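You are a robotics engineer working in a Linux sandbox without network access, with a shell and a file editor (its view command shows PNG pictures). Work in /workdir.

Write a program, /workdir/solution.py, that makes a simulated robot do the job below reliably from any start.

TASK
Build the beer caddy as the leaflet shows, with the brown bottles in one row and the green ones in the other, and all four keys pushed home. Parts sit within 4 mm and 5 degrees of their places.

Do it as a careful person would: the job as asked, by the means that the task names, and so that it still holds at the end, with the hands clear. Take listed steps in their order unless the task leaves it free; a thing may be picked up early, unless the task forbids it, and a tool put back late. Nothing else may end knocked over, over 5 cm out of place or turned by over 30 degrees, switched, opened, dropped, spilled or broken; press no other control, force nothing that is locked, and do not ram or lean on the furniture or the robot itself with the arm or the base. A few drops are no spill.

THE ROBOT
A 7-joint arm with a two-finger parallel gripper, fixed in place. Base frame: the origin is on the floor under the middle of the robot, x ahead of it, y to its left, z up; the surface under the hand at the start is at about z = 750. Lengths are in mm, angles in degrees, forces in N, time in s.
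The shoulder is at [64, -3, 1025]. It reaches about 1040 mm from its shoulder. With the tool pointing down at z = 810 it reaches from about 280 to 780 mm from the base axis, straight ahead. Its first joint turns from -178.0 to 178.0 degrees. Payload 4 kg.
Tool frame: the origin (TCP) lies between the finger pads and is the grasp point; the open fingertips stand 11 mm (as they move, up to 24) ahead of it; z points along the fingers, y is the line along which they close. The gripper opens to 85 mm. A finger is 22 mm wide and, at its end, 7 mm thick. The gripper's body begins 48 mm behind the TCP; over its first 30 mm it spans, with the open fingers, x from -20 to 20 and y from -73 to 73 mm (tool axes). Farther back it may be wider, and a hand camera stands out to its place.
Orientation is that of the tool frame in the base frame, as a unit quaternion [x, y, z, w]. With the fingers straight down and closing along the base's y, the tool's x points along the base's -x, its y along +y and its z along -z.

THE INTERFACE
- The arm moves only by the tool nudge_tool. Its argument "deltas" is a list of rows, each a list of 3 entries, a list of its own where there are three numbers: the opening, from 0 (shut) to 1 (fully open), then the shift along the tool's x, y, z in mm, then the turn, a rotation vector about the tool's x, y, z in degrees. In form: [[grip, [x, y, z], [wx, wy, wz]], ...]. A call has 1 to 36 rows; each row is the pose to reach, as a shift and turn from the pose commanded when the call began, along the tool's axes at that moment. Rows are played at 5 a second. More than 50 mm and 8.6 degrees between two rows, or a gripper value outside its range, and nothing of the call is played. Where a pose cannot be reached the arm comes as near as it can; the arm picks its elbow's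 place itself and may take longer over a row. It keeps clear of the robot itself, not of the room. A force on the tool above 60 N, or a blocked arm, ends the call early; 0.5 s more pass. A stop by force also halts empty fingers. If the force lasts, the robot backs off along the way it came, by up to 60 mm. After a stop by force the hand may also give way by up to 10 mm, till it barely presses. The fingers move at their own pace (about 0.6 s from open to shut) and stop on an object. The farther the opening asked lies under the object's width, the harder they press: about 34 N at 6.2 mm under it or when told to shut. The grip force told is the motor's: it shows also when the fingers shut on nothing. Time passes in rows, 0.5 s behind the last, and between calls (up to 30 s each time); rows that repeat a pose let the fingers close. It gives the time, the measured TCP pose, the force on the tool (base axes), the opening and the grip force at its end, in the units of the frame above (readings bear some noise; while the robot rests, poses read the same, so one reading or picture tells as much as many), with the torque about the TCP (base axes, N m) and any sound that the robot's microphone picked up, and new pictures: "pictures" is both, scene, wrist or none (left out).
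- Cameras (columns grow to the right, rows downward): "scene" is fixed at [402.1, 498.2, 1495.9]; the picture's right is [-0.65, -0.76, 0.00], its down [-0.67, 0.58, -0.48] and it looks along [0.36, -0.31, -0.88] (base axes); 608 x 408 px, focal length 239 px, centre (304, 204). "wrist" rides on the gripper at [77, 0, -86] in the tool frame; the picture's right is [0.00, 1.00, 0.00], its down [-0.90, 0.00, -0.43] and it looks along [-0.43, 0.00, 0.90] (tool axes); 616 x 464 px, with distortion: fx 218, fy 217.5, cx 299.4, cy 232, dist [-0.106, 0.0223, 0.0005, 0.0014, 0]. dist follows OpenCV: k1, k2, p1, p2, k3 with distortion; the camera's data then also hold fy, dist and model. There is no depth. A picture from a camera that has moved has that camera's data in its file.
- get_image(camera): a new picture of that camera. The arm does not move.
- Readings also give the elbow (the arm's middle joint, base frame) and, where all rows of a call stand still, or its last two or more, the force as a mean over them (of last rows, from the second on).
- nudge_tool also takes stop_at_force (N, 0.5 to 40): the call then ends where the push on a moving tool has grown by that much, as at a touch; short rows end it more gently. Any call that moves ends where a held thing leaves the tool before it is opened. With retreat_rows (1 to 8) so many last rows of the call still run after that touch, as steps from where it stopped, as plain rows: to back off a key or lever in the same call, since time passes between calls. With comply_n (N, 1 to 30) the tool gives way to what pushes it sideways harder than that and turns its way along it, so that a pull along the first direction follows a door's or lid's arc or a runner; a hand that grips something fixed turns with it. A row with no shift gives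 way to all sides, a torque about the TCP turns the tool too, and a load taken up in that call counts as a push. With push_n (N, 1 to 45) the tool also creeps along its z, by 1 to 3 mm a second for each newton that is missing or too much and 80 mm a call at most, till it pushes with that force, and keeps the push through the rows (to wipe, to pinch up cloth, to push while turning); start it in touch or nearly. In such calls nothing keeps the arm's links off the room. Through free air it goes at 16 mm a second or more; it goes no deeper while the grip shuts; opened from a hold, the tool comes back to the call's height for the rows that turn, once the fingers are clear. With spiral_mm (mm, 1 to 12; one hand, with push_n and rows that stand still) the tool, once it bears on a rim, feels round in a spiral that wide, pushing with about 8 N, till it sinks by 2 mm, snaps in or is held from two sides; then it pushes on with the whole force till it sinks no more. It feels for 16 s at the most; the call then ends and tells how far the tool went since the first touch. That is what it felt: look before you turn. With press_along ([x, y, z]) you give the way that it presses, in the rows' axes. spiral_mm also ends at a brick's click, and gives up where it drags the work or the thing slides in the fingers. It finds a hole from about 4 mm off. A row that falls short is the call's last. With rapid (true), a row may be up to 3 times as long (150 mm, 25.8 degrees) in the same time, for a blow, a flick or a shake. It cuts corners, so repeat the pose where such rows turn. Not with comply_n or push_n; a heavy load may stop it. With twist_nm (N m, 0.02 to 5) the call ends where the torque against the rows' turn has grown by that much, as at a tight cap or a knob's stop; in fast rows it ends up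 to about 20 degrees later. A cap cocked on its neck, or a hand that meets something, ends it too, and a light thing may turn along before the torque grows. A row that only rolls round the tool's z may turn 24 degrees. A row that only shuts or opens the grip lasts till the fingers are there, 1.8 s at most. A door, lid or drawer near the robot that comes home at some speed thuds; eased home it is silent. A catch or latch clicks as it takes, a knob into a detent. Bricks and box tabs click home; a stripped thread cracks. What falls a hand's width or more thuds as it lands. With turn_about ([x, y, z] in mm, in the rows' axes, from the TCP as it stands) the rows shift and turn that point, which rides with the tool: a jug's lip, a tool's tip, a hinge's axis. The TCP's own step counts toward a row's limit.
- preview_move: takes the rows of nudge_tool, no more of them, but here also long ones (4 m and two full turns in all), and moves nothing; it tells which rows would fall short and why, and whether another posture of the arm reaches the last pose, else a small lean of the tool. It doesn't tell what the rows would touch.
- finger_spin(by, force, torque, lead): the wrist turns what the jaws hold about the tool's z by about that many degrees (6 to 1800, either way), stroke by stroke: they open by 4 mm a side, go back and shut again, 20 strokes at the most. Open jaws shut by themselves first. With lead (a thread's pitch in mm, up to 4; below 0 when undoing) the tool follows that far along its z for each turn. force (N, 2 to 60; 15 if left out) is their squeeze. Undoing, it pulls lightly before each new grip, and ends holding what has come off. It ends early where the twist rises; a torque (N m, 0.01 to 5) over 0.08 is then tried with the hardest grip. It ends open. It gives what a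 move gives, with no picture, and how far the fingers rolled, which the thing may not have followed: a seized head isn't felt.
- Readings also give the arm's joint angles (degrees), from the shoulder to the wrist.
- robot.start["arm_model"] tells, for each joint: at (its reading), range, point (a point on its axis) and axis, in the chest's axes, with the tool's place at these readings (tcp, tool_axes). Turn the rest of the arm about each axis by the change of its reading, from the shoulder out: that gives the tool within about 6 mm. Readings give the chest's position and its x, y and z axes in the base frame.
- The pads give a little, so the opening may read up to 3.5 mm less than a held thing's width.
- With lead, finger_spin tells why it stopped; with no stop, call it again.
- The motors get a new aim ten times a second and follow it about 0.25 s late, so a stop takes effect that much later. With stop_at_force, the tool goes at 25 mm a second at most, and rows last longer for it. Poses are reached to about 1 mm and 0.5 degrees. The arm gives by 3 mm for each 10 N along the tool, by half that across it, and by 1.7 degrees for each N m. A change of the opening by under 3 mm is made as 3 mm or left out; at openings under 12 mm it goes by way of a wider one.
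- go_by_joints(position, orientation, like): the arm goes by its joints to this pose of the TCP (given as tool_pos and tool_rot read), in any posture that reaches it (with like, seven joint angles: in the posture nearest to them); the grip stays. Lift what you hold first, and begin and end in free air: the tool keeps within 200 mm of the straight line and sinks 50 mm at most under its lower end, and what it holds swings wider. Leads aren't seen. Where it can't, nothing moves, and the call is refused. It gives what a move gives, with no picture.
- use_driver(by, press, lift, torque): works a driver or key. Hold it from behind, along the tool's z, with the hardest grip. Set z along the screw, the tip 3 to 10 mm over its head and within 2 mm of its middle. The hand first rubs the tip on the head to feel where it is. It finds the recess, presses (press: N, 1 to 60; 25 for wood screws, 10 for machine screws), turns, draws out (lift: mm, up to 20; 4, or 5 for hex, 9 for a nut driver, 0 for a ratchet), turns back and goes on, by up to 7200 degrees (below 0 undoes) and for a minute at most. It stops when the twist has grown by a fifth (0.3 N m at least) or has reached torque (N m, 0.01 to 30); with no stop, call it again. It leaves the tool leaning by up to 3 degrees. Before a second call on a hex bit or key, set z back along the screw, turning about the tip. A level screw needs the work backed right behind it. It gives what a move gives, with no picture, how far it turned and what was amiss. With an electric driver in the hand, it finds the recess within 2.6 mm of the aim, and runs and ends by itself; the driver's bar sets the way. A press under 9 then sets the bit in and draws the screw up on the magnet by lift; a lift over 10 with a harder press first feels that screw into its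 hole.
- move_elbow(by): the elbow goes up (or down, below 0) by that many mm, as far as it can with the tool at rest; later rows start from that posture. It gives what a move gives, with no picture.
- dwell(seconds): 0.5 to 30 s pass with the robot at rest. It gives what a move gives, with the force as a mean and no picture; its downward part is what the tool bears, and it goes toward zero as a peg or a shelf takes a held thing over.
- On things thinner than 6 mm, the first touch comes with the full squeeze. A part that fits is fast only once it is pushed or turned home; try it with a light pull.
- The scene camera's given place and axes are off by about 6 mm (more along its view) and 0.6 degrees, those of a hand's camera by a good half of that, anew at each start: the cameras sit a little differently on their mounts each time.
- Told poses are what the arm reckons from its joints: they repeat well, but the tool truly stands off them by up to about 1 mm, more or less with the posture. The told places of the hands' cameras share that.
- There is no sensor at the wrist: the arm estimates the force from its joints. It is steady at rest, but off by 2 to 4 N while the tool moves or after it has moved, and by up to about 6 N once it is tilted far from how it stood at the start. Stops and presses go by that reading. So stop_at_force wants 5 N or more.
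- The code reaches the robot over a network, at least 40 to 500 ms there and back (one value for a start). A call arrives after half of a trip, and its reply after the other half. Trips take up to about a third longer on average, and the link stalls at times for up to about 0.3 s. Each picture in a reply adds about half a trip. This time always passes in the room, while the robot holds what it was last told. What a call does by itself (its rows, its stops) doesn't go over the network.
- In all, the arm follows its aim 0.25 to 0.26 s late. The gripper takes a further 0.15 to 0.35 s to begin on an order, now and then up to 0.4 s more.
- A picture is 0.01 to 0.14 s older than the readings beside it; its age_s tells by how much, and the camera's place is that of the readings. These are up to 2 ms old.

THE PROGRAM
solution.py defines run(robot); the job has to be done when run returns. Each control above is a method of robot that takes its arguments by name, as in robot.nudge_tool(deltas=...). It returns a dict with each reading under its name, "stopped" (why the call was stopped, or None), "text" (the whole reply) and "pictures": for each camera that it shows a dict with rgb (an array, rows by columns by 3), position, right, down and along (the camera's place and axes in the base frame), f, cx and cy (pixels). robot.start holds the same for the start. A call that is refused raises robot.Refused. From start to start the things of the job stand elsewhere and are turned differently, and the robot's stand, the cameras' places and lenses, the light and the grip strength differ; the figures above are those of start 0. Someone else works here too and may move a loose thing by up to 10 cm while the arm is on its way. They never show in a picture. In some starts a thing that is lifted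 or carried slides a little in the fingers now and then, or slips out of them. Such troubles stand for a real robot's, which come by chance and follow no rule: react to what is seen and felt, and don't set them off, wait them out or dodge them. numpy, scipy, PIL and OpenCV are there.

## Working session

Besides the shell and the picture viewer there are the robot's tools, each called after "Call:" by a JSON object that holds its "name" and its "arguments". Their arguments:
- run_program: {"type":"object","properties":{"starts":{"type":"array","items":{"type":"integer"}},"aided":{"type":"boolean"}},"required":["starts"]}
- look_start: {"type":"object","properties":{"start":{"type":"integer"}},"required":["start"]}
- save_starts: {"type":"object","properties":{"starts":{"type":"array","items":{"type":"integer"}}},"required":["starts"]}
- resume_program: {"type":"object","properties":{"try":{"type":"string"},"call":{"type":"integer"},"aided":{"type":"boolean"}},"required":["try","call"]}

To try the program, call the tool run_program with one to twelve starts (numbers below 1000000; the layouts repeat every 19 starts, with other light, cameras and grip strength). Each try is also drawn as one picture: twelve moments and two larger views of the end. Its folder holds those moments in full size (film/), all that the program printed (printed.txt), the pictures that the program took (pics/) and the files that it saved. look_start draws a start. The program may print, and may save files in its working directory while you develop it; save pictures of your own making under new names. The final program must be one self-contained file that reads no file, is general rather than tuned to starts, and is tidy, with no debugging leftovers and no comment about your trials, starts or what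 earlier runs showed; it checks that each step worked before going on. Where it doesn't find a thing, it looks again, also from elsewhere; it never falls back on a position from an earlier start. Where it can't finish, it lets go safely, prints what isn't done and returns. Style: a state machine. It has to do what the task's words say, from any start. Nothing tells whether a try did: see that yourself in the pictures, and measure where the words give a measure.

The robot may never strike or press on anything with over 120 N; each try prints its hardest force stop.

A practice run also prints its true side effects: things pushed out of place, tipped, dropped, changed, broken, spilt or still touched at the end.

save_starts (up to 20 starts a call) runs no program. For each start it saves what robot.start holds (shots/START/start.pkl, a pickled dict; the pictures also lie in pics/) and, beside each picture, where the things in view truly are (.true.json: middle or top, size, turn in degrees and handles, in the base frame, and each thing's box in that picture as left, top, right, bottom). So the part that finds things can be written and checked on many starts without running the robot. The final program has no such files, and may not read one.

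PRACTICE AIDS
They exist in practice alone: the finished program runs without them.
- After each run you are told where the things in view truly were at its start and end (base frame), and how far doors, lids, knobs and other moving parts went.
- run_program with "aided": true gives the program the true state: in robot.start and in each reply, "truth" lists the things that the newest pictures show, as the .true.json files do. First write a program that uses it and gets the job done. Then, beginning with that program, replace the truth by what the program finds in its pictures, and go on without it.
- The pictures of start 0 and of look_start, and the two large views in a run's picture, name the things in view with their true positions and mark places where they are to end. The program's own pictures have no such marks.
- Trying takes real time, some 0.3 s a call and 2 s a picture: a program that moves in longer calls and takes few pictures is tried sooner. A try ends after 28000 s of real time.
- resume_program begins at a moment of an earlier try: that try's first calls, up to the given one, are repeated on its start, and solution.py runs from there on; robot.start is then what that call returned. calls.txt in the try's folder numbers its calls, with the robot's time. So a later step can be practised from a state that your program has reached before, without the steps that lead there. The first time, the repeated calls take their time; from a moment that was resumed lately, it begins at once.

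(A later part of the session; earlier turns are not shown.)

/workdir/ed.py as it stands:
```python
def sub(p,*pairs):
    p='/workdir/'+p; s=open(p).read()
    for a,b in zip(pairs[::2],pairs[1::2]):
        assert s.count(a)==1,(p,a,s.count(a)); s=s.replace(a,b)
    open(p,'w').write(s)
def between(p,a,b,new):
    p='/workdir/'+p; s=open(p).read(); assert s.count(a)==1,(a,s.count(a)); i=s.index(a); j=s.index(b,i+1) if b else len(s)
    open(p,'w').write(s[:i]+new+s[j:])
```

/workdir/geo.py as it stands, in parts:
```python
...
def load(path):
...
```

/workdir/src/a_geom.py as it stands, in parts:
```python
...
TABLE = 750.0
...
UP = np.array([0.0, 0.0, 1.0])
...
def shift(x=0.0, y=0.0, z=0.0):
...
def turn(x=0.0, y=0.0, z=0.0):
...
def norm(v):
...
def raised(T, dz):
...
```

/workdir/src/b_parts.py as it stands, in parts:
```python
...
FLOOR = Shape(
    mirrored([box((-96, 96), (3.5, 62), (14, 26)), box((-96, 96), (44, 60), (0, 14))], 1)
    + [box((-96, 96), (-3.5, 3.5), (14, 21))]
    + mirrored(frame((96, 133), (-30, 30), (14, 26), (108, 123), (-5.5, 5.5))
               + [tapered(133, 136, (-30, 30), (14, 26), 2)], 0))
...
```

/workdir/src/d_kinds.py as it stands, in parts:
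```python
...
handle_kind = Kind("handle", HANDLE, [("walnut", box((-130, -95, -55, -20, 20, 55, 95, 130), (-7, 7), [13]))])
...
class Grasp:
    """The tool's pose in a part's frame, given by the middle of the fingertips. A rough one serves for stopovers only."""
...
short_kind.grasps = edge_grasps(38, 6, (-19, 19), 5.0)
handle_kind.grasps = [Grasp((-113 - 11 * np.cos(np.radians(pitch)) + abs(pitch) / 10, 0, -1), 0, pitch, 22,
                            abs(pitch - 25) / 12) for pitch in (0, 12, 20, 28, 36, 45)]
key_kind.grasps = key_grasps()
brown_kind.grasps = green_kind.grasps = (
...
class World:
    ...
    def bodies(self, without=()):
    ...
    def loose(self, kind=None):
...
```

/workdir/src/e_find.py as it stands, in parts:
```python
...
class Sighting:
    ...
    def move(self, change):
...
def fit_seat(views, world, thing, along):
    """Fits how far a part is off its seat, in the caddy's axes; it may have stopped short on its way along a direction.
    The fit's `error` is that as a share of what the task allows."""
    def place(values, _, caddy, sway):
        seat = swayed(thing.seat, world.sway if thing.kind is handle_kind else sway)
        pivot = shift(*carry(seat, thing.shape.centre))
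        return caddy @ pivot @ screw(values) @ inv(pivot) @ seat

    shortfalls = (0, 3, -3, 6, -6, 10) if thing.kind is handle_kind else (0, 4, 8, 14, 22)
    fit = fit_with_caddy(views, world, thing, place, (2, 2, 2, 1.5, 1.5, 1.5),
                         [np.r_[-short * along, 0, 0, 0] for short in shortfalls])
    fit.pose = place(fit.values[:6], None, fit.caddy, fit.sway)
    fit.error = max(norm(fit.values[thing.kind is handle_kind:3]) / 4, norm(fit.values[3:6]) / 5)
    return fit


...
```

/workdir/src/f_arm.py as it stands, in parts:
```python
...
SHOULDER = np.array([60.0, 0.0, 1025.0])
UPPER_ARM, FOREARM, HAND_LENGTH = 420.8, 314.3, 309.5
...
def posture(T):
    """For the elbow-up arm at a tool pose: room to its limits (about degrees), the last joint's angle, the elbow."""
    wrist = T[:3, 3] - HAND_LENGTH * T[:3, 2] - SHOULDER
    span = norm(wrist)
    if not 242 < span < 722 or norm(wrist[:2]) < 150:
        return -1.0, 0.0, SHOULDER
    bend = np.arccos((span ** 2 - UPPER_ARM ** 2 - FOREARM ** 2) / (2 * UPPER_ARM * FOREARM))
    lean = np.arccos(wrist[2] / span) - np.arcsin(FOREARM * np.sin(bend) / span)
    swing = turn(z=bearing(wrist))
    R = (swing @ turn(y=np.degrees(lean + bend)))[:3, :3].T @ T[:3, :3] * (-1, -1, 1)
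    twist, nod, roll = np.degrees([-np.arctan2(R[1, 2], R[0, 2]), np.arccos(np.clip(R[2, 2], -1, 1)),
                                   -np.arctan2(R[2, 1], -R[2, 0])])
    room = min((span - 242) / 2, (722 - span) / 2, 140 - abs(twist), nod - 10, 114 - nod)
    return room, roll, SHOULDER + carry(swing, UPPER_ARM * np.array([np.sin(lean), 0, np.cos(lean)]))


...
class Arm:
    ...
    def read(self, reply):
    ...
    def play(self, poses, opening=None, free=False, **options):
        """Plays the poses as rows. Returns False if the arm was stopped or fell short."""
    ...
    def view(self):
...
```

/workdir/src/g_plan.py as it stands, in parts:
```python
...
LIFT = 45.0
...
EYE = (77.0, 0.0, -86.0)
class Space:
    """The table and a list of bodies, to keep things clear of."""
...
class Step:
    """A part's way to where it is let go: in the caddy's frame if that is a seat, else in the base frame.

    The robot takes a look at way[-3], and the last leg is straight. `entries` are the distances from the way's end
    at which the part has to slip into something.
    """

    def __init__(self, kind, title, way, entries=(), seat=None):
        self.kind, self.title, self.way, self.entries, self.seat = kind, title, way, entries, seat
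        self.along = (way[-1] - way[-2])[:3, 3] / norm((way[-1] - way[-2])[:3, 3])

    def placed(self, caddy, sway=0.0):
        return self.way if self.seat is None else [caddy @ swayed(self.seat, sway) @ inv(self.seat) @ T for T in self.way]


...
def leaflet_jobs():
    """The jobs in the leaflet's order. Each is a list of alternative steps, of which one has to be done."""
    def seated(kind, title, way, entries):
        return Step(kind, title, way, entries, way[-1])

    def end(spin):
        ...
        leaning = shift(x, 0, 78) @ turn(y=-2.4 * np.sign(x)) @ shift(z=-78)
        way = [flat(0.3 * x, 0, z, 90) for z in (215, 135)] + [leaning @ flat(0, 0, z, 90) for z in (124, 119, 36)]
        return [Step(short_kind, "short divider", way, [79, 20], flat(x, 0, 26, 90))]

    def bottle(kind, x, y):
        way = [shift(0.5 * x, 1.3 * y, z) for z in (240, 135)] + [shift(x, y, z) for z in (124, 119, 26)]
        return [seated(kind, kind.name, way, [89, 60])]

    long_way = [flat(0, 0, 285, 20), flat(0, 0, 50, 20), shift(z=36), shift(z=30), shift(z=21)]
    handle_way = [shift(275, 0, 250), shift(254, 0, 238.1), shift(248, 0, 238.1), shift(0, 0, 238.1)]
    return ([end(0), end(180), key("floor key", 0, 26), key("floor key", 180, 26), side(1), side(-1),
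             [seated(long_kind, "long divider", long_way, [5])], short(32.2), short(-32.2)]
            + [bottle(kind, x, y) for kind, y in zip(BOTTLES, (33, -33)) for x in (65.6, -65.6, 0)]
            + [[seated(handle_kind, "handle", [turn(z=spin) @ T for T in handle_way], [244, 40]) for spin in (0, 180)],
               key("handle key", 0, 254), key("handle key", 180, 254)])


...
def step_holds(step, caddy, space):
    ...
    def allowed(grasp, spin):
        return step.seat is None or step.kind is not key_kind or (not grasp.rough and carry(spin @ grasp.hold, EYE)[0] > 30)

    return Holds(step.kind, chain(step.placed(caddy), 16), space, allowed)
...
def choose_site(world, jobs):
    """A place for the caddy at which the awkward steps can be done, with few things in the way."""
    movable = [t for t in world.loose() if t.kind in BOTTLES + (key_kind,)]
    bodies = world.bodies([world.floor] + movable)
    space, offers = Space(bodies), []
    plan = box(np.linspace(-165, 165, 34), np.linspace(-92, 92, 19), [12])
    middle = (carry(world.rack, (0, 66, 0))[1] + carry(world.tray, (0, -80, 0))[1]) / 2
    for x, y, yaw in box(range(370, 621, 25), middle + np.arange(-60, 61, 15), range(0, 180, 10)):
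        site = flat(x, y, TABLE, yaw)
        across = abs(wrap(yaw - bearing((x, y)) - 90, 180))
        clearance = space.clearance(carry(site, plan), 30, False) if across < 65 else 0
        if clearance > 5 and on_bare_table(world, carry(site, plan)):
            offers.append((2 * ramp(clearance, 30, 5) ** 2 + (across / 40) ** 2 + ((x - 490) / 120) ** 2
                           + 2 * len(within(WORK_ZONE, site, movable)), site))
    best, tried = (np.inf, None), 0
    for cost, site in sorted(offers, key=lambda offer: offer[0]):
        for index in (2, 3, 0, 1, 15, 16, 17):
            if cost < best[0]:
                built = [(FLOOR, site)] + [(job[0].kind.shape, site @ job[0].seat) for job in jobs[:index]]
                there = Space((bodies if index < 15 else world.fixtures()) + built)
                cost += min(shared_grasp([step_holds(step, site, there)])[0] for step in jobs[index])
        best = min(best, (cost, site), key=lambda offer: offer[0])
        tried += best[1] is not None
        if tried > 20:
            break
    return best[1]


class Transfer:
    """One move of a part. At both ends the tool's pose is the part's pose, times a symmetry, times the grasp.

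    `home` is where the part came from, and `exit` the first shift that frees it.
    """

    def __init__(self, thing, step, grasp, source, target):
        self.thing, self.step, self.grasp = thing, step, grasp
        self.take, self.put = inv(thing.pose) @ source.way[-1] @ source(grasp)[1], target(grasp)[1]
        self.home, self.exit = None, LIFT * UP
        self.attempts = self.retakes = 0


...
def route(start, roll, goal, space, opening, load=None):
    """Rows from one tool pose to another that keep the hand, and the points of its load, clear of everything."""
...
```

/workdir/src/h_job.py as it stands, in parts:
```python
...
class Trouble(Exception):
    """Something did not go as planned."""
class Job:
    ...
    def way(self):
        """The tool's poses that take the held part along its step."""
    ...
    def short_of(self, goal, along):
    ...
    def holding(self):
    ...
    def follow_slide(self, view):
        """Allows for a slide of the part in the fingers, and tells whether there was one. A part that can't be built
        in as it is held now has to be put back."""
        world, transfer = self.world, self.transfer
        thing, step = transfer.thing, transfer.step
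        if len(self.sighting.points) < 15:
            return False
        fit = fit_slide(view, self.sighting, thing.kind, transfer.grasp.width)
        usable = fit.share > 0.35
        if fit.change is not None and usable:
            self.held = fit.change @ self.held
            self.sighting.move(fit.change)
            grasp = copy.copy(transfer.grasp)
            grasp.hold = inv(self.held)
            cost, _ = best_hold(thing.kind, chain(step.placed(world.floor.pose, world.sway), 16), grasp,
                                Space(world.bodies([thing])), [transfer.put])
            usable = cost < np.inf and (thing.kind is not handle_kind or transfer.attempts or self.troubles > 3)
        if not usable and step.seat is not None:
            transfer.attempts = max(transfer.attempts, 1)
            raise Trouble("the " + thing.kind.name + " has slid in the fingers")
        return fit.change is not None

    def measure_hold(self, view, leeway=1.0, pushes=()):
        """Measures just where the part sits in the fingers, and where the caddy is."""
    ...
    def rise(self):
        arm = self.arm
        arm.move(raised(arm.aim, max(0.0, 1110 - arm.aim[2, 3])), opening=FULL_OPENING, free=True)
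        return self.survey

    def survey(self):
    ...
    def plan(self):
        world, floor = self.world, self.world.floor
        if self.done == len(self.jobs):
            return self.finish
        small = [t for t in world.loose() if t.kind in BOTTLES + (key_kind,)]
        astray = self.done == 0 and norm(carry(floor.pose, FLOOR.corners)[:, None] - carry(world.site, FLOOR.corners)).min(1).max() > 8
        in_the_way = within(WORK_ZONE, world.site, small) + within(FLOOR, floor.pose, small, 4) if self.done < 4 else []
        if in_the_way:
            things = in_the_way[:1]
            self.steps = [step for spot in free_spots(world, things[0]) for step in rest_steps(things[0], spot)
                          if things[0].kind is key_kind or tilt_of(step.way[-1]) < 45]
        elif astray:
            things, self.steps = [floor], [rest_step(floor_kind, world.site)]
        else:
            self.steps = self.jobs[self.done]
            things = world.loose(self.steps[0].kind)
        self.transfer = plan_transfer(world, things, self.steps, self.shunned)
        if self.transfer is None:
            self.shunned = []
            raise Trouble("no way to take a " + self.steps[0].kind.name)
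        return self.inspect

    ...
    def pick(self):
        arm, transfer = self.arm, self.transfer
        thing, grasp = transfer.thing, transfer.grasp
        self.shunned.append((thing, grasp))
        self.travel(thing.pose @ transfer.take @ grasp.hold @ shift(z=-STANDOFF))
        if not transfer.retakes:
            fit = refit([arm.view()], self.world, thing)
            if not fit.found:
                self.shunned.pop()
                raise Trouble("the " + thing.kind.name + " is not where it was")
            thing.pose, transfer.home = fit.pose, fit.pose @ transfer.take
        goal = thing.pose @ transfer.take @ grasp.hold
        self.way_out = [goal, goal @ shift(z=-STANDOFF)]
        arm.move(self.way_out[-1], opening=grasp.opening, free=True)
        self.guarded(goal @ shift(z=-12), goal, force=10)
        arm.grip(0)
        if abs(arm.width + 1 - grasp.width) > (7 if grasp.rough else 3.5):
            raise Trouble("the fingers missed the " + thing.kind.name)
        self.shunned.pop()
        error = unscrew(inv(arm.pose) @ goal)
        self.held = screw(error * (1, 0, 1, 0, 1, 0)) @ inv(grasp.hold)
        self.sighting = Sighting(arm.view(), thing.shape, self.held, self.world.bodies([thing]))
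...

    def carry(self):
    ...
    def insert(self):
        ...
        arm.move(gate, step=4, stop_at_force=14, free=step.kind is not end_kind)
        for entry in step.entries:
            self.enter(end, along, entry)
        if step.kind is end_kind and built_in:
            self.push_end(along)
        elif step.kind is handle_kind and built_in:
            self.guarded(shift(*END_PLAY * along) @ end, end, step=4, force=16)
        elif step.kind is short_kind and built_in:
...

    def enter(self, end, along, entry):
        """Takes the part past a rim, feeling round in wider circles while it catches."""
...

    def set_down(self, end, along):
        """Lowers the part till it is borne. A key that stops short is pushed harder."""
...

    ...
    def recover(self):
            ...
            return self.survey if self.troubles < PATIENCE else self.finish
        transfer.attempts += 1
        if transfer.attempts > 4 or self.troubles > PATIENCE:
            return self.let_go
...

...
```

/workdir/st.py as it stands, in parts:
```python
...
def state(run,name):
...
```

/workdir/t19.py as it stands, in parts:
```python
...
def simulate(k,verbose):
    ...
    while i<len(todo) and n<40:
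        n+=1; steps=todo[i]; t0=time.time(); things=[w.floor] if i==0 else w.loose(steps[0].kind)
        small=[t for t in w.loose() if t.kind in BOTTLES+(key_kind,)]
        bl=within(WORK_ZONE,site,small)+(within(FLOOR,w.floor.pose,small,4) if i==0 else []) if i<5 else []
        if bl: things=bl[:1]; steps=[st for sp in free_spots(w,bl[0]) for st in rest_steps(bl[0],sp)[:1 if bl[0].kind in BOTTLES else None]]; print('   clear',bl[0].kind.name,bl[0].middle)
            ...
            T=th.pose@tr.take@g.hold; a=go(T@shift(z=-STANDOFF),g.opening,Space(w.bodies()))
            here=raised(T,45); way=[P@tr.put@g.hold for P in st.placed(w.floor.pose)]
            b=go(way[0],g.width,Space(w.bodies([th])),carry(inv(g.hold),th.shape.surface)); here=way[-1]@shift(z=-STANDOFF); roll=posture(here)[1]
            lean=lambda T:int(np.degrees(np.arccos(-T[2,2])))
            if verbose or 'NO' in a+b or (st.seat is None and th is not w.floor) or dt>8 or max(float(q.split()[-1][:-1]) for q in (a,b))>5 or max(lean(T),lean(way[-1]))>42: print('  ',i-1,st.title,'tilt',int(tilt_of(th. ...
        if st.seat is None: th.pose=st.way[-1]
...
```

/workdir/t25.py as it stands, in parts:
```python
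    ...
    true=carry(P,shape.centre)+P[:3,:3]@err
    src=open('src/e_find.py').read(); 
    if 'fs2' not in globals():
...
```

```bash
cd /workdir && cat st.py && cat > t26.py <<'E'
exec(open('st.py').read())
job=state('018.1','335_carry'); arm=job.arm; th=job.transfer.thing
rows=route(arm.aim,arm.roll,job.way()[0],Space(job.world.bodies([th])),int(round(arm.width)),carry(job.held,th.shape.surface))
np.set_printoptions(precision=1,suppress=True)
for i,T in enumerate(rows[:20]):
    wrist = T[:3, 3] - HAND_LENGTH * T[:3, 2] - SHOULDER
    print(i+1,T[:3,3],'lean %.0f'%np.degrees(np.arccos(-T[2,2])),'span %.0f'%norm(wrist),np.array(posture(T)[:2]))
print(job.way()[0][:3,3],len(rows))
E
python3 t26.py; python3 -c "
import pickle
d=pickle.load(open('/workdir/shots/0/start.pkl','rb'));print(d['arm_model'])" 2>&1 | cut -c1-1500
```

```text
# offline: exec(open('st.py').read()); job=state('017.0','441_plan')
exec(open('/workdir/holds.py').read())
os.makedirs('/tmp/w',exist_ok=True); os.chdir('/tmp/w'); exec(open('/workdir/dbg.py').read().split('class _Robot')[0]+'class _Robot: pass\n'); os.chdir('/workdir')
def state(run,name):
    job=_U(open('/workdir/runs/%s/st/%s.pkl'%(run.replace('.','_start'),name),'rb')).load()[0]
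    for k,v in World().__dict__.items(): job.world.__dict__.setdefault(k,v)
    return job
1 [ 496.6  344.5 1024.2] lean 2 span 629 [  32.7 -126.5]
2 [ 489.4  343.9 1058.5] lean 3 span 635 [  29.8 -125.1]
3 [ 482.3  343.3 1092.8] lean 5 span 642 [  26.7 -123.7]
4 [ 475.1  342.6 1127. ] lean 6 span 651 [  23.2 -122.1]
5 [ 468.   342.  1161.3] lean 8 span 662 [  19.5 -120.5]
6 [ 460.8  341.4 1195.5] lean 9 span 675 [  15.3 -118.9]
7 [ 453.7  340.8 1229.8] lean 11 span 689 [  10.6 -117.2]
8 [ 446.5  340.1 1264. ] lean 12 span 705 [   5.  -115.5]
9 [ 446.5  340.1 1264. ] lean 12 span 705 [   5.  -115.5]
10 [ 447.1  335.  1269. ] lean 10 span 714 [   0.1 -107.5]
11 [ 447.6  329.8 1274. ] lean 9 span 723 [-1.  0.]
12 [ 448.1  324.6 1279. ] lean 7 span 732 [-1.  0.]
13 [ 448.7  319.4 1284. ] lean 5 span 740 [-1.  0.]
14 [ 449.2  314.2 1289. ] lean 4 span 748 [-1.  0.]
15 [ 449.8  309.  1293.9] lean 3 span 754 [-1.  0.]
16 [ 450.3  303.9 1298.9] lean 2 span 759 [-1.  0.]
17 [ 450.8  298.7 1303.9] lean 3 span 762 [-1.  0.]
18 [ 451.4  293.5 1308.9] lean 5 span 764 [-1.  0.]
19 [ 451.9  288.3 1313.9] lean 7 span 765 [-1.  0.]
20 [ 452.4  283.1 1318.9] lean 8 span 763 [-1.  0.]
[ 466.    43.1 1176.1] 42
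{'at': [51.48, 16.25, -0.93, 88.95, 0.25, 74.84, 127.57], 'range': [[-175.0, 175.0], [-126.0, 126.0], [-175.0, 175.0], [2.0, 145.0], [-175.0, 175.0], [-117.0, 117.0], [-175.0, 175.0]], 'point': [[60.0, 0.0, -128.4], [64.2, -3.3, 0.0], [105.8, 38.7, 202.0], [137.5, 88.7, 404.0], [255.0, 252.0, 349.4], [317.2, 333.1, 321.6], [317.0, 333.2, 154.2]], 'axis': [[0.0, 0.0, 1.0], [-0.7824, 0.6228, 0.0], [-0.1742, -0.2189, -0.9601], [-0.7919, 0.6106, 0.0045], [-0.5883, -0.765, 0.262], [-0.7926, 0.6097, 0.0003], [0.0005, 0.0003, 1.0]], 'slides': [False, False, False, False, False, False, False], 'tcp': [316.9, 333.2, 12.1], 'tool_axes': [[-1.0, 0.0, 0.0005], [0.0, 1.0, -0.0003], [-0.0005, -0.0003, -1.0]]}
```

```bash
cd /workdir && python3 - <<'E'
exec(open('ed.py').read())
between('src/f_arm.py','    span = norm(wrist)\n','    bend =','''    reach = min((norm(wrist) - 242) / 2, (722 - norm(wrist)) / 2, (norm(wrist[:2]) - 150) / 2)
    span = np.clip(norm(wrist), 242, 722)
''')
sub('src/f_arm.py','np.arccos(wrist[2] / span)','np.arccos(wrist[2] / norm(wrist))','room = min((span - 242) / 2, (722 - span) / 2, 140','room = min(reach, 140')
between('src/d_kinds.py','handle_kind.grasps =','key_kind.grasps','''BEHIND_MIDDLE = [Grasp((-28 + pitch / 5, 0, -1), 0, pitch, 22, abs(pitch - 24) / 5) for pitch in (0, 12, 18, 24, 30)]
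NEAR_TIP = [Grasp((x, 0, -1), 0, 0, 22, cost) for x, cost in ((-70, 0), (70, 0.5))]
handle_kind.grasps = BEHIND_MIDDLE + NEAR_TIP
''')
sub('src/g_plan.py','''    at which the part has to slip into something.
    """

    def __init__(self, kind, title, way, entries=(), seat=None):
''','''    at which the part has to slip into something.
    """

    def __init__(self, kind, title, way, entries=(), seat=None, grasps=None):
        self.grasps = grasps or kind.grasps
''','''    def seated(kind, title, way, entries):
        return Step(kind, title, way, entries, way[-1])
''','''    def seated(kind, title, way, entries, grasps=None):
        return Step(kind, title, way, entries, way[-1], grasps)
''','''    long_way = [''','''    def handle(title, stations, entry, grasps):
        """It goes half way in, till it lies balanced in the first end, and is then taken anew between the ends."""
        return [seated(handle_kind, title, [turn(z=spin) @ shift(x, 0, 238.1) for x in stations], [entry], grasps)
                for spin in (0, 180)]

    long_way = [''','''    handle_way = [shift(275, 0, 250), shift(254, 0, 238.1), shift(248, 0, 238.1), shift(0, 0, 238.1)]
''','','''            + [[seated(handle_kind, "handle", [turn(z=spin) @ T for T in handle_way], [244, 40]) for spin in (0, 180)],
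''','''            + [handle("handle into one end", (280, 254, 248, 102), 142, BEHIND_MIDDLE),
               handle("handle into the other end", (102, 50, 44, 0), 40, NEAR_TIP),
''','''        return step.seat is None or step.kind is not key_kind or (not grasp.rough and carry(spin @ grasp.hold, EYE)[0] > 30)
''','''        if step.seat is not None and step.kind is key_kind:
            return not grasp.rough and carry(spin @ grasp.hold, EYE)[0] > 30
        return grasp in step.grasps
''','''        for index in (2, 3, 0, 1, 15, 16, 17):
            if cost < best[0]:
                built = [(FLOOR, site)] + [(job[0].kind.shape, site @ job[0].seat) for job in jobs[:index]]
''','''        for index in (2, 3, 0, 1, 15, 17, 18):
            if cost < best[0]:
                built = [(FLOOR, site)] + [(job[0].kind.shape, site @ job[0].seat) for job in jobs[:index] if job is not jobs[15]]
''','''    `home` is where the part came from, and `exit` the first shift that frees it.
''','''    `home` is where the part came from, `origin` its seat there if it had one, and `exit` the first shift that frees it.
''','''        self.home, self.exit = None, LIFT * UP
''','''        self.home, self.origin, self.exit = None, thing.seat, LIFT * UP * (thing.seat is None)
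''')
sub('src/h_job.py','''            self.steps = self.jobs[self.done]
            things = world.loose(self.steps[0].kind)
''','''            self.steps = self.jobs[self.done]
            things = world.loose(self.steps[0].kind)
            if self.steps[0].kind is handle_kind and not things:
                things = world.built(handle_kind)
                self.steps = [step for step in self.steps if step.way[0][0, 3] * things[0].seat[0, 3] > 0]
''','''        self.shunned.pop()
        error =''','''        self.shunned.pop()
        if thing.seat is not None:
            thing.seat, self.world.sway = None, 0.0
        error =''','''            usable = cost < np.inf and (thing.kind is not handle_kind or transfer.attempts or self.troubles > 3)
''','''            usable = cost < np.inf
''','''        for entry in step.entries:
            self.enter(end, along, entry)
''','''        for entry in step.entries:
            self.enter(along, entry)
        end = self.way()[-1]
''','end, step=4, force=16)','end, step=4, force=9)')
between('src/h_job.py','    def enter(self','    def set_down','''    def enter(self, along, entry):
        """Takes the part past a rim. While it catches, the robot looks again and feels round in wider circles.
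        The handle is pushed lightly and far, as the ends lean and the whole caddy slides."""
        arm, step = self.arm, self.transfer.step
        force, depth = (7, 12) if step.kind is handle_kind and step.seat is not None else (14, 6)
        u = np.cross(along, (0.6, 0.8, 0.0) if abs(along[2]) > 0.5 else UP)
        u, v = u / norm(u), np.cross(along, u / norm(u))
        depths = np.arange(entry + 2.0, max(entry - depth - 0.1, 0.9), -1.0)
        for radius in (0.0, 1.2, 2.2, 3.2):
            end = self.way()[-1]
            if not arm.move(shift(*-(entry + 3) * along) @ end, step=5, stop_at_force=force):
                raise Trouble("the part is stuck")
            rows = [shift(*-depth * along + radius * (i < 9) * (np.cos(1.4 * i) * u + np.sin(1.4 * i) * v)) @ end
                    for i, depth in enumerate(depths)]
            inside = shift(*-depths[-1] * along) @ end
            if arm.play(rows + [inside], stop_at_force=force) and self.short_of(inside, along) < 1.8:
                return
            if not self.holding():
                break
            arm.move(shift(*-(entry + 5) * along) @ end, step=4, free=True)
            self.held = self.measure_hold(arm.view(), 0.5, (4, -4, 8, -8))
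        raise Trouble("the part does not go in")

''')
sub('src/h_job.py','''        transfer.attempts += 1
''','''        if transfer.origin is not None:
            transfer.thing.seat = transfer.origin
            return self.let_go
        transfer.attempts += 1
''','''        arm = self.arm
        arm.move(raised(arm.aim, TABLE - arm.aim[2, 3]), step=5, stop_at_force=8)
''','''        arm = self.arm
        if self.transfer.thing.seat is None:
            arm.move(raised(arm.aim, TABLE - arm.aim[2, 3]), step=5, stop_at_force=8)
''')
sub('src/e_find.py','''    fit.error = max(norm(fit.values[thing.kind is handle_kind:3]) / 4, norm(fit.values[3:6]) / 5)''','''    fit.error = max(norm(fit.values[:3]) / 4, norm(fit.values[3:6]) / 5)
    if thing.kind is handle_kind:
        fit.error = max(norm(fit.values[1:3]) / 4, norm(fit.values[3:6]) / 3)''')
sub('t19.py','''w.loose(steps[0].kind)
''','''w.loose(steps[0].kind)
        if steps[0].kind is handle_kind and not things: things=w.built(handle_kind); steps=[s for s in steps if s.way[0][0,3]*things[0].seat[0,3]>0]
''',"if verbose or","if verbose or th.kind is handle_kind or","here=raised(T,45)","here=shift(*tr.exit)@T")
E
(time python3 t19.py 0 0 1 2 3 4 5 6 7 8 9 > /tmp/a.txt 2>&1 & python3 t19.py 0 10 11 12 13 14 15 16 17 18 > /tmp/b.txt 2>&1; wait); cat /tmp/a.txt /tmp/b.txt | grep -v "set down the key" | cut -c1-130
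```

```text
== 0 site (520, 99, 80) 7s
   15 handle into one end tilt 0 g 3 lean 24 24 plan 0.1s 44 rows 0.1s | 50 rows 0.1s -> 0 [-102.    0.]
   16 handle into the other end tilt 0 g 5 lean 0 0 plan 0.0s 5 rows 0.0s | 57 rows 0.1s -> 0 [0. 0.]
== 1 site (420, 10, 90) 3s
   15 handle into one end tilt 0 g 2 lean 18 18 plan 0.1s 18 rows 0.1s | 30 rows 0.1s -> 0 [-102.    0.]
   16 handle into the other end tilt 0 g 5 lean 0 0 plan 0.0s 27 rows 0.1s | 2 rows 0.0s -> 0 [0. 0.]
== 2 site (445, -50, 90) 4s
   11 set down the brown bottle tilt 90 g 10 lean 17 14 plan 1.2s 31 rows 0.1s | 29 rows 0.1s -> 90 [626. 120.]
   11 brown bottle tilt 90 g 5 lean 53 36 plan 0.2s 49 rows 0.1s | 22 rows 0.1s -> 0 [ 0. 33.]
   15 handle into one end tilt 0 g 2 lean 18 18 plan 0.1s 19 rows 0.1s | 16 rows 0.1s -> 0 [102.   0.]
   16 handle into the other end tilt 0 g 5 lean 0 0 plan 0.0s 27 rows 0.1s | 2 rows 0.0s -> 0 [0. 0.]
== 3 site (545, 17, 80) 2s
   clear key [483.37 160.9  757.  ]
   15 handle into one end tilt 0 g 2 lean 18 18 plan 0.1s 40 rows 0.1s | 44 rows 0.1s -> 0 [-102.    0.]
   16 handle into the other end tilt 0 g 5 lean 0 0 plan 0.0s 27 rows 0.1s | 2 rows 0.0s -> 0 [0. 0.]
== 4 site (420, -90, 90) 4s
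   15 handle into one end tilt 0 g 3 lean 24 24 plan 0.0s 19 rows 0.1s | 19 rows 0.1s -> 0 [102.   0.]
   16 handle into the other end tilt 0 g 5 lean 0 0 plan 0.0s 27 rows 0.1s | 2 rows 0.0s -> 0 [0. 0.]
== 5 site (445, -49, 90) 4s
   15 handle into one end tilt 0 g 3 lean 24 24 plan 0.1s 18 rows 0.1s | 19 rows 0.1s -> 0 [102.   0.]
   16 handle into the other end tilt 0 g 5 lean 0 0 plan 0.0s 27 rows 0.1s | 2 rows 0.0s -> 0 [0. 0.]
== 6 site (470, -101, 90) 4s
   15 handle into one end tilt 0 g 3 lean 24 24 plan 0.0s 18 rows 0.1s | 18 rows 0.1s -> 0 [102.   0.]
   16 handle into the other end tilt 0 g 5 lean 0 0 plan 0.0s 27 rows 0.1s | 2 rows 0.0s -> 0 [0. 0.]
== 7 site (495, -42, 90) 2s
   clear brown bottle [450.58 157.22 853.5 ]
   -1 set down the brown bottle tilt 0 g 0 lean 0 0 plan 0.2s 12 rows 0.1s | 26 rows 0.1s -> 0 [430. 500.]
   15 handle into one end tilt 0 g 2 lean 18 18 plan 0.1s 18 rows 0.1s | 18 rows 0.1s -> 0 [102.   0.]
   16 handle into the other end tilt 0 g 5 lean 0 0 plan 0.0s 27 rows 0.1s | 2 rows 0.0s -> 0 [0. 0.]
   17 handle key tilt 90 g 16 lean 49 40 plan 0.4s 12 rows 0.1s | 28 rows 0.1s -> 0 [115.   0.]
   18 handle key NO PLAN 0s []
== 8 site (495, -40, 90) 4s
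   clear key [598.95 129.89 757.  ]
   3 floor key tilt 90 g 12 lean 58 32 plan 0.9s 42 rows 0.1s | 40 rows 0.2s -> 0 [-115.    0.]
   15 handle into one end tilt 0 g 3 lean 24 24 plan 0.1s 19 rows 0.1s | 18 rows 0.1s -> 0 [102.   0.]
   16 handle into the other end tilt 0 g 5 lean 0 0 plan 0.0s 27 rows 0.1s | 2 rows 0.1s -> 0 [0. 0.]
   17 handle key tilt 90 g 12 lean 58 32 plan 0.6s 13 rows 0.1s | 25 rows 0.1s -> 0 [115.   0.]
== 9 site (445, 44, 90) 4s
   15 handle into one end tilt 0 g 2 lean 18 18 plan 0.1s 18 rows 0.1s | 28 rows 0.1s -> 0 [-102.    0.]
   16 handle into the other end tilt 0 g 5 lean 0 0 plan 0.0s 27 rows 0.1s | 2 rows 0.0s -> 0 [0. 0.]
== 10 site (520, -96, 90) 6s
   clear green bottle [286.74 -37.63 787.39]
   -1 set down the green bottle tilt 82 g 6 lean 46 36 plan 1.1s 16 rows 0.1s | 33 rows 0.1s -> 0 [330. 450.]
   15 handle into one end tilt 0 g 3 lean 24 24 plan 0.1s 19 rows 0.1s | 18 rows 0.1s -> 0 [102.   0.]
   16 handle into the other end tilt 0 g 5 lean 0 0 plan 0.0s 27 rows 0.1s | 2 rows 0.1s -> 0 [0. 0.]
== 11 site (420, -93, 90) 3s
   3 floor key tilt 90 g 21 lean 40 49 plan 0.9s 30 rows 0.1s | 33 rows 0.1s -> 0 [-115.    0.]
   15 handle into one end tilt 0 g 3 lean 24 24 plan 0.0s 17 rows 0.1s | 19 rows 0.1s -> 0 [102.   0.]
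   16 handle into the other end tilt 0 g 5 lean 0 0 plan 0.0s 27 rows 0.1s | 2 rows 0.1s -> 0 [0. 0.]
== 12 site (520, -48, 90) 4s
   15 handle into one end tilt 0 g 2 lean 18 18 plan 0.1s 20 rows 0.1s | 20 rows 0.0s -> 0 [102.   0.]
   16 handle into the other end tilt 0 g 5 lean 0 0 plan 0.0s 27 rows 0.1s | 2 rows 0.0s -> 0 [0. 0.]
   18 handle key tilt 90 g 12 lean 58 32 plan 0.4s 14 rows 0.1s | 48 rows 0.1s -> 0 [-115.    0.]
== 13 site (445, 93, 90) 3s
   15 handle into one end tilt 0 g 3 lean 24 24 plan 0.1s 38 rows 0.1s | 47 rows 0.1s -> 0 [-102.    0.]
   16 handle into the other end tilt 0 g 5 lean 0 0 plan 0.0s 27 rows 0.1s | 2 rows 0.0s -> 0 [0. 0.]
   18 handle key tilt 104 g 23 lean 44 59 plan 0.4s 23 rows 0.1s | 33 rows 0.1s -> 0 [-115.    0.]
== 14 site (520, 4, 90) 3s
   15 handle into one end tilt 0 g 2 lean 18 18 plan 0.1s 23 rows 0.1s | 30 rows 0.1s -> 0 [-102.    0.]
   16 handle into the other end tilt 0 g 5 lean 0 0 plan 0.0s 27 rows 0.1s | 2 rows 0.0s -> 0 [0. 0.]
   17 handle key tilt 90 g 16 lean 49 40 plan 0.9s 42 rows 0.1s | 43 rows 0.2s -> 0 [115.   0.]
== 15 site (445, 57, 90) 5s
   15 handle into one end tilt 0 g 3 lean 24 24 plan 0.1s 21 rows 0.1s | 28 rows 0.1s -> 0 [-102.    0.]
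   16 handle into the other end tilt 0 g 5 lean 0 0 plan 0.0s 27 rows 0.1s | 2 rows 0.0s -> 0 [0. 0.]
   18 handle key tilt 90 g 12 lean 58 32 plan 0.5s 20 rows 0.1s | 38 rows 0.1s -> 0 [-115.    0.]
== 16 site (495, -31, 90) 3s
   clear key [535.34 155.78 780.  ]
   15 handle into one end tilt 0 g 1 lean 11 11 plan 0.1s 19 rows 0.1s | 23 rows 0.1s -> 0 [102.   0.]
   16 handle into the other end tilt 0 g 5 lean 0 0 plan 0.0s 27 rows 0.1s | 2 rows 0.1s -> 0 [0. 0.]
   18 handle key tilt 90 g 12 lean 58 32 plan 0.3s 19 rows 0.1s | 35 rows 0.1s -> 0 [-115.    0.]
== 17 site (445, -97, 90) 4s
   15 handle into one end tilt 0 g 2 lean 18 18 plan 0.1s 20 rows 0.1s | 21 rows 0.1s -> 0 [102.   0.]
   16 handle into the other end tilt 0 g 5 lean 0 0 plan 0.0s 27 rows 0.1s | 2 rows 0.1s -> 0 [0. 0.]
== 18 site (495, 48, 90) 3s
   clear key [592.14 197.54 757.  ]
   clear key [516.23 195.74 761.  ]
   3 floor key tilt 90 g 21 lean 40 49 plan 0.9s 42 rows 0.1s | 29 rows 0.1s -> 0 [-115.    0.]
   15 handle into one end tilt 0 g 3 lean 24 24 plan 0.1s 34 rows 0.1s | 47 rows 0.1s -> 0 [-102.    0.]
   16 handle into the other end tilt 0 g 5 lean 0 0 plan 0.0s 27 rows 0.1s | 2 rows 0.0s -> 0 [0. 0.]
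real	5m32.295s
user	5m29.078s
sys	0m0.956s
```

```bash
cd /workdir; ls; wc -l src/*.py
```

```text
cal.pkl
colours.pkl
d.sh
dbg.py
dev.py
e1.py
e2.py
e3.py
e4.py
e5.py
ed.py
geo.py
holds.py
lib0.py
mk.sh
mkd.sh
mont.py
mount0.npy
pics
rs.sh
runs
shots
show.py
slides.pkl
solution.py
src
st.py
start0
sv
t.sh
t1.py
t10.py
t11.py
t12.py
t13.py
t14.py
t15.py
t16.py
t17.py
t18.py
t19.py
t2.py
t20.py
t21.py
t22.py
t23.py
t24.py
t25.py
t26.py
t3.py
t4.py
t5.py
t6.py
t7.py
t8.py
t9.py
up.py
v
worlds.pkl
   225 src/a_geom.py
    96 src/b_parts.py
   231 src/c_view.py
   140 src/d_kinds.py
   421 src/e_find.py
   139 src/f_arm.py
   414 src/g_plan.py
   447 src/h_job.py
  2113 total
```

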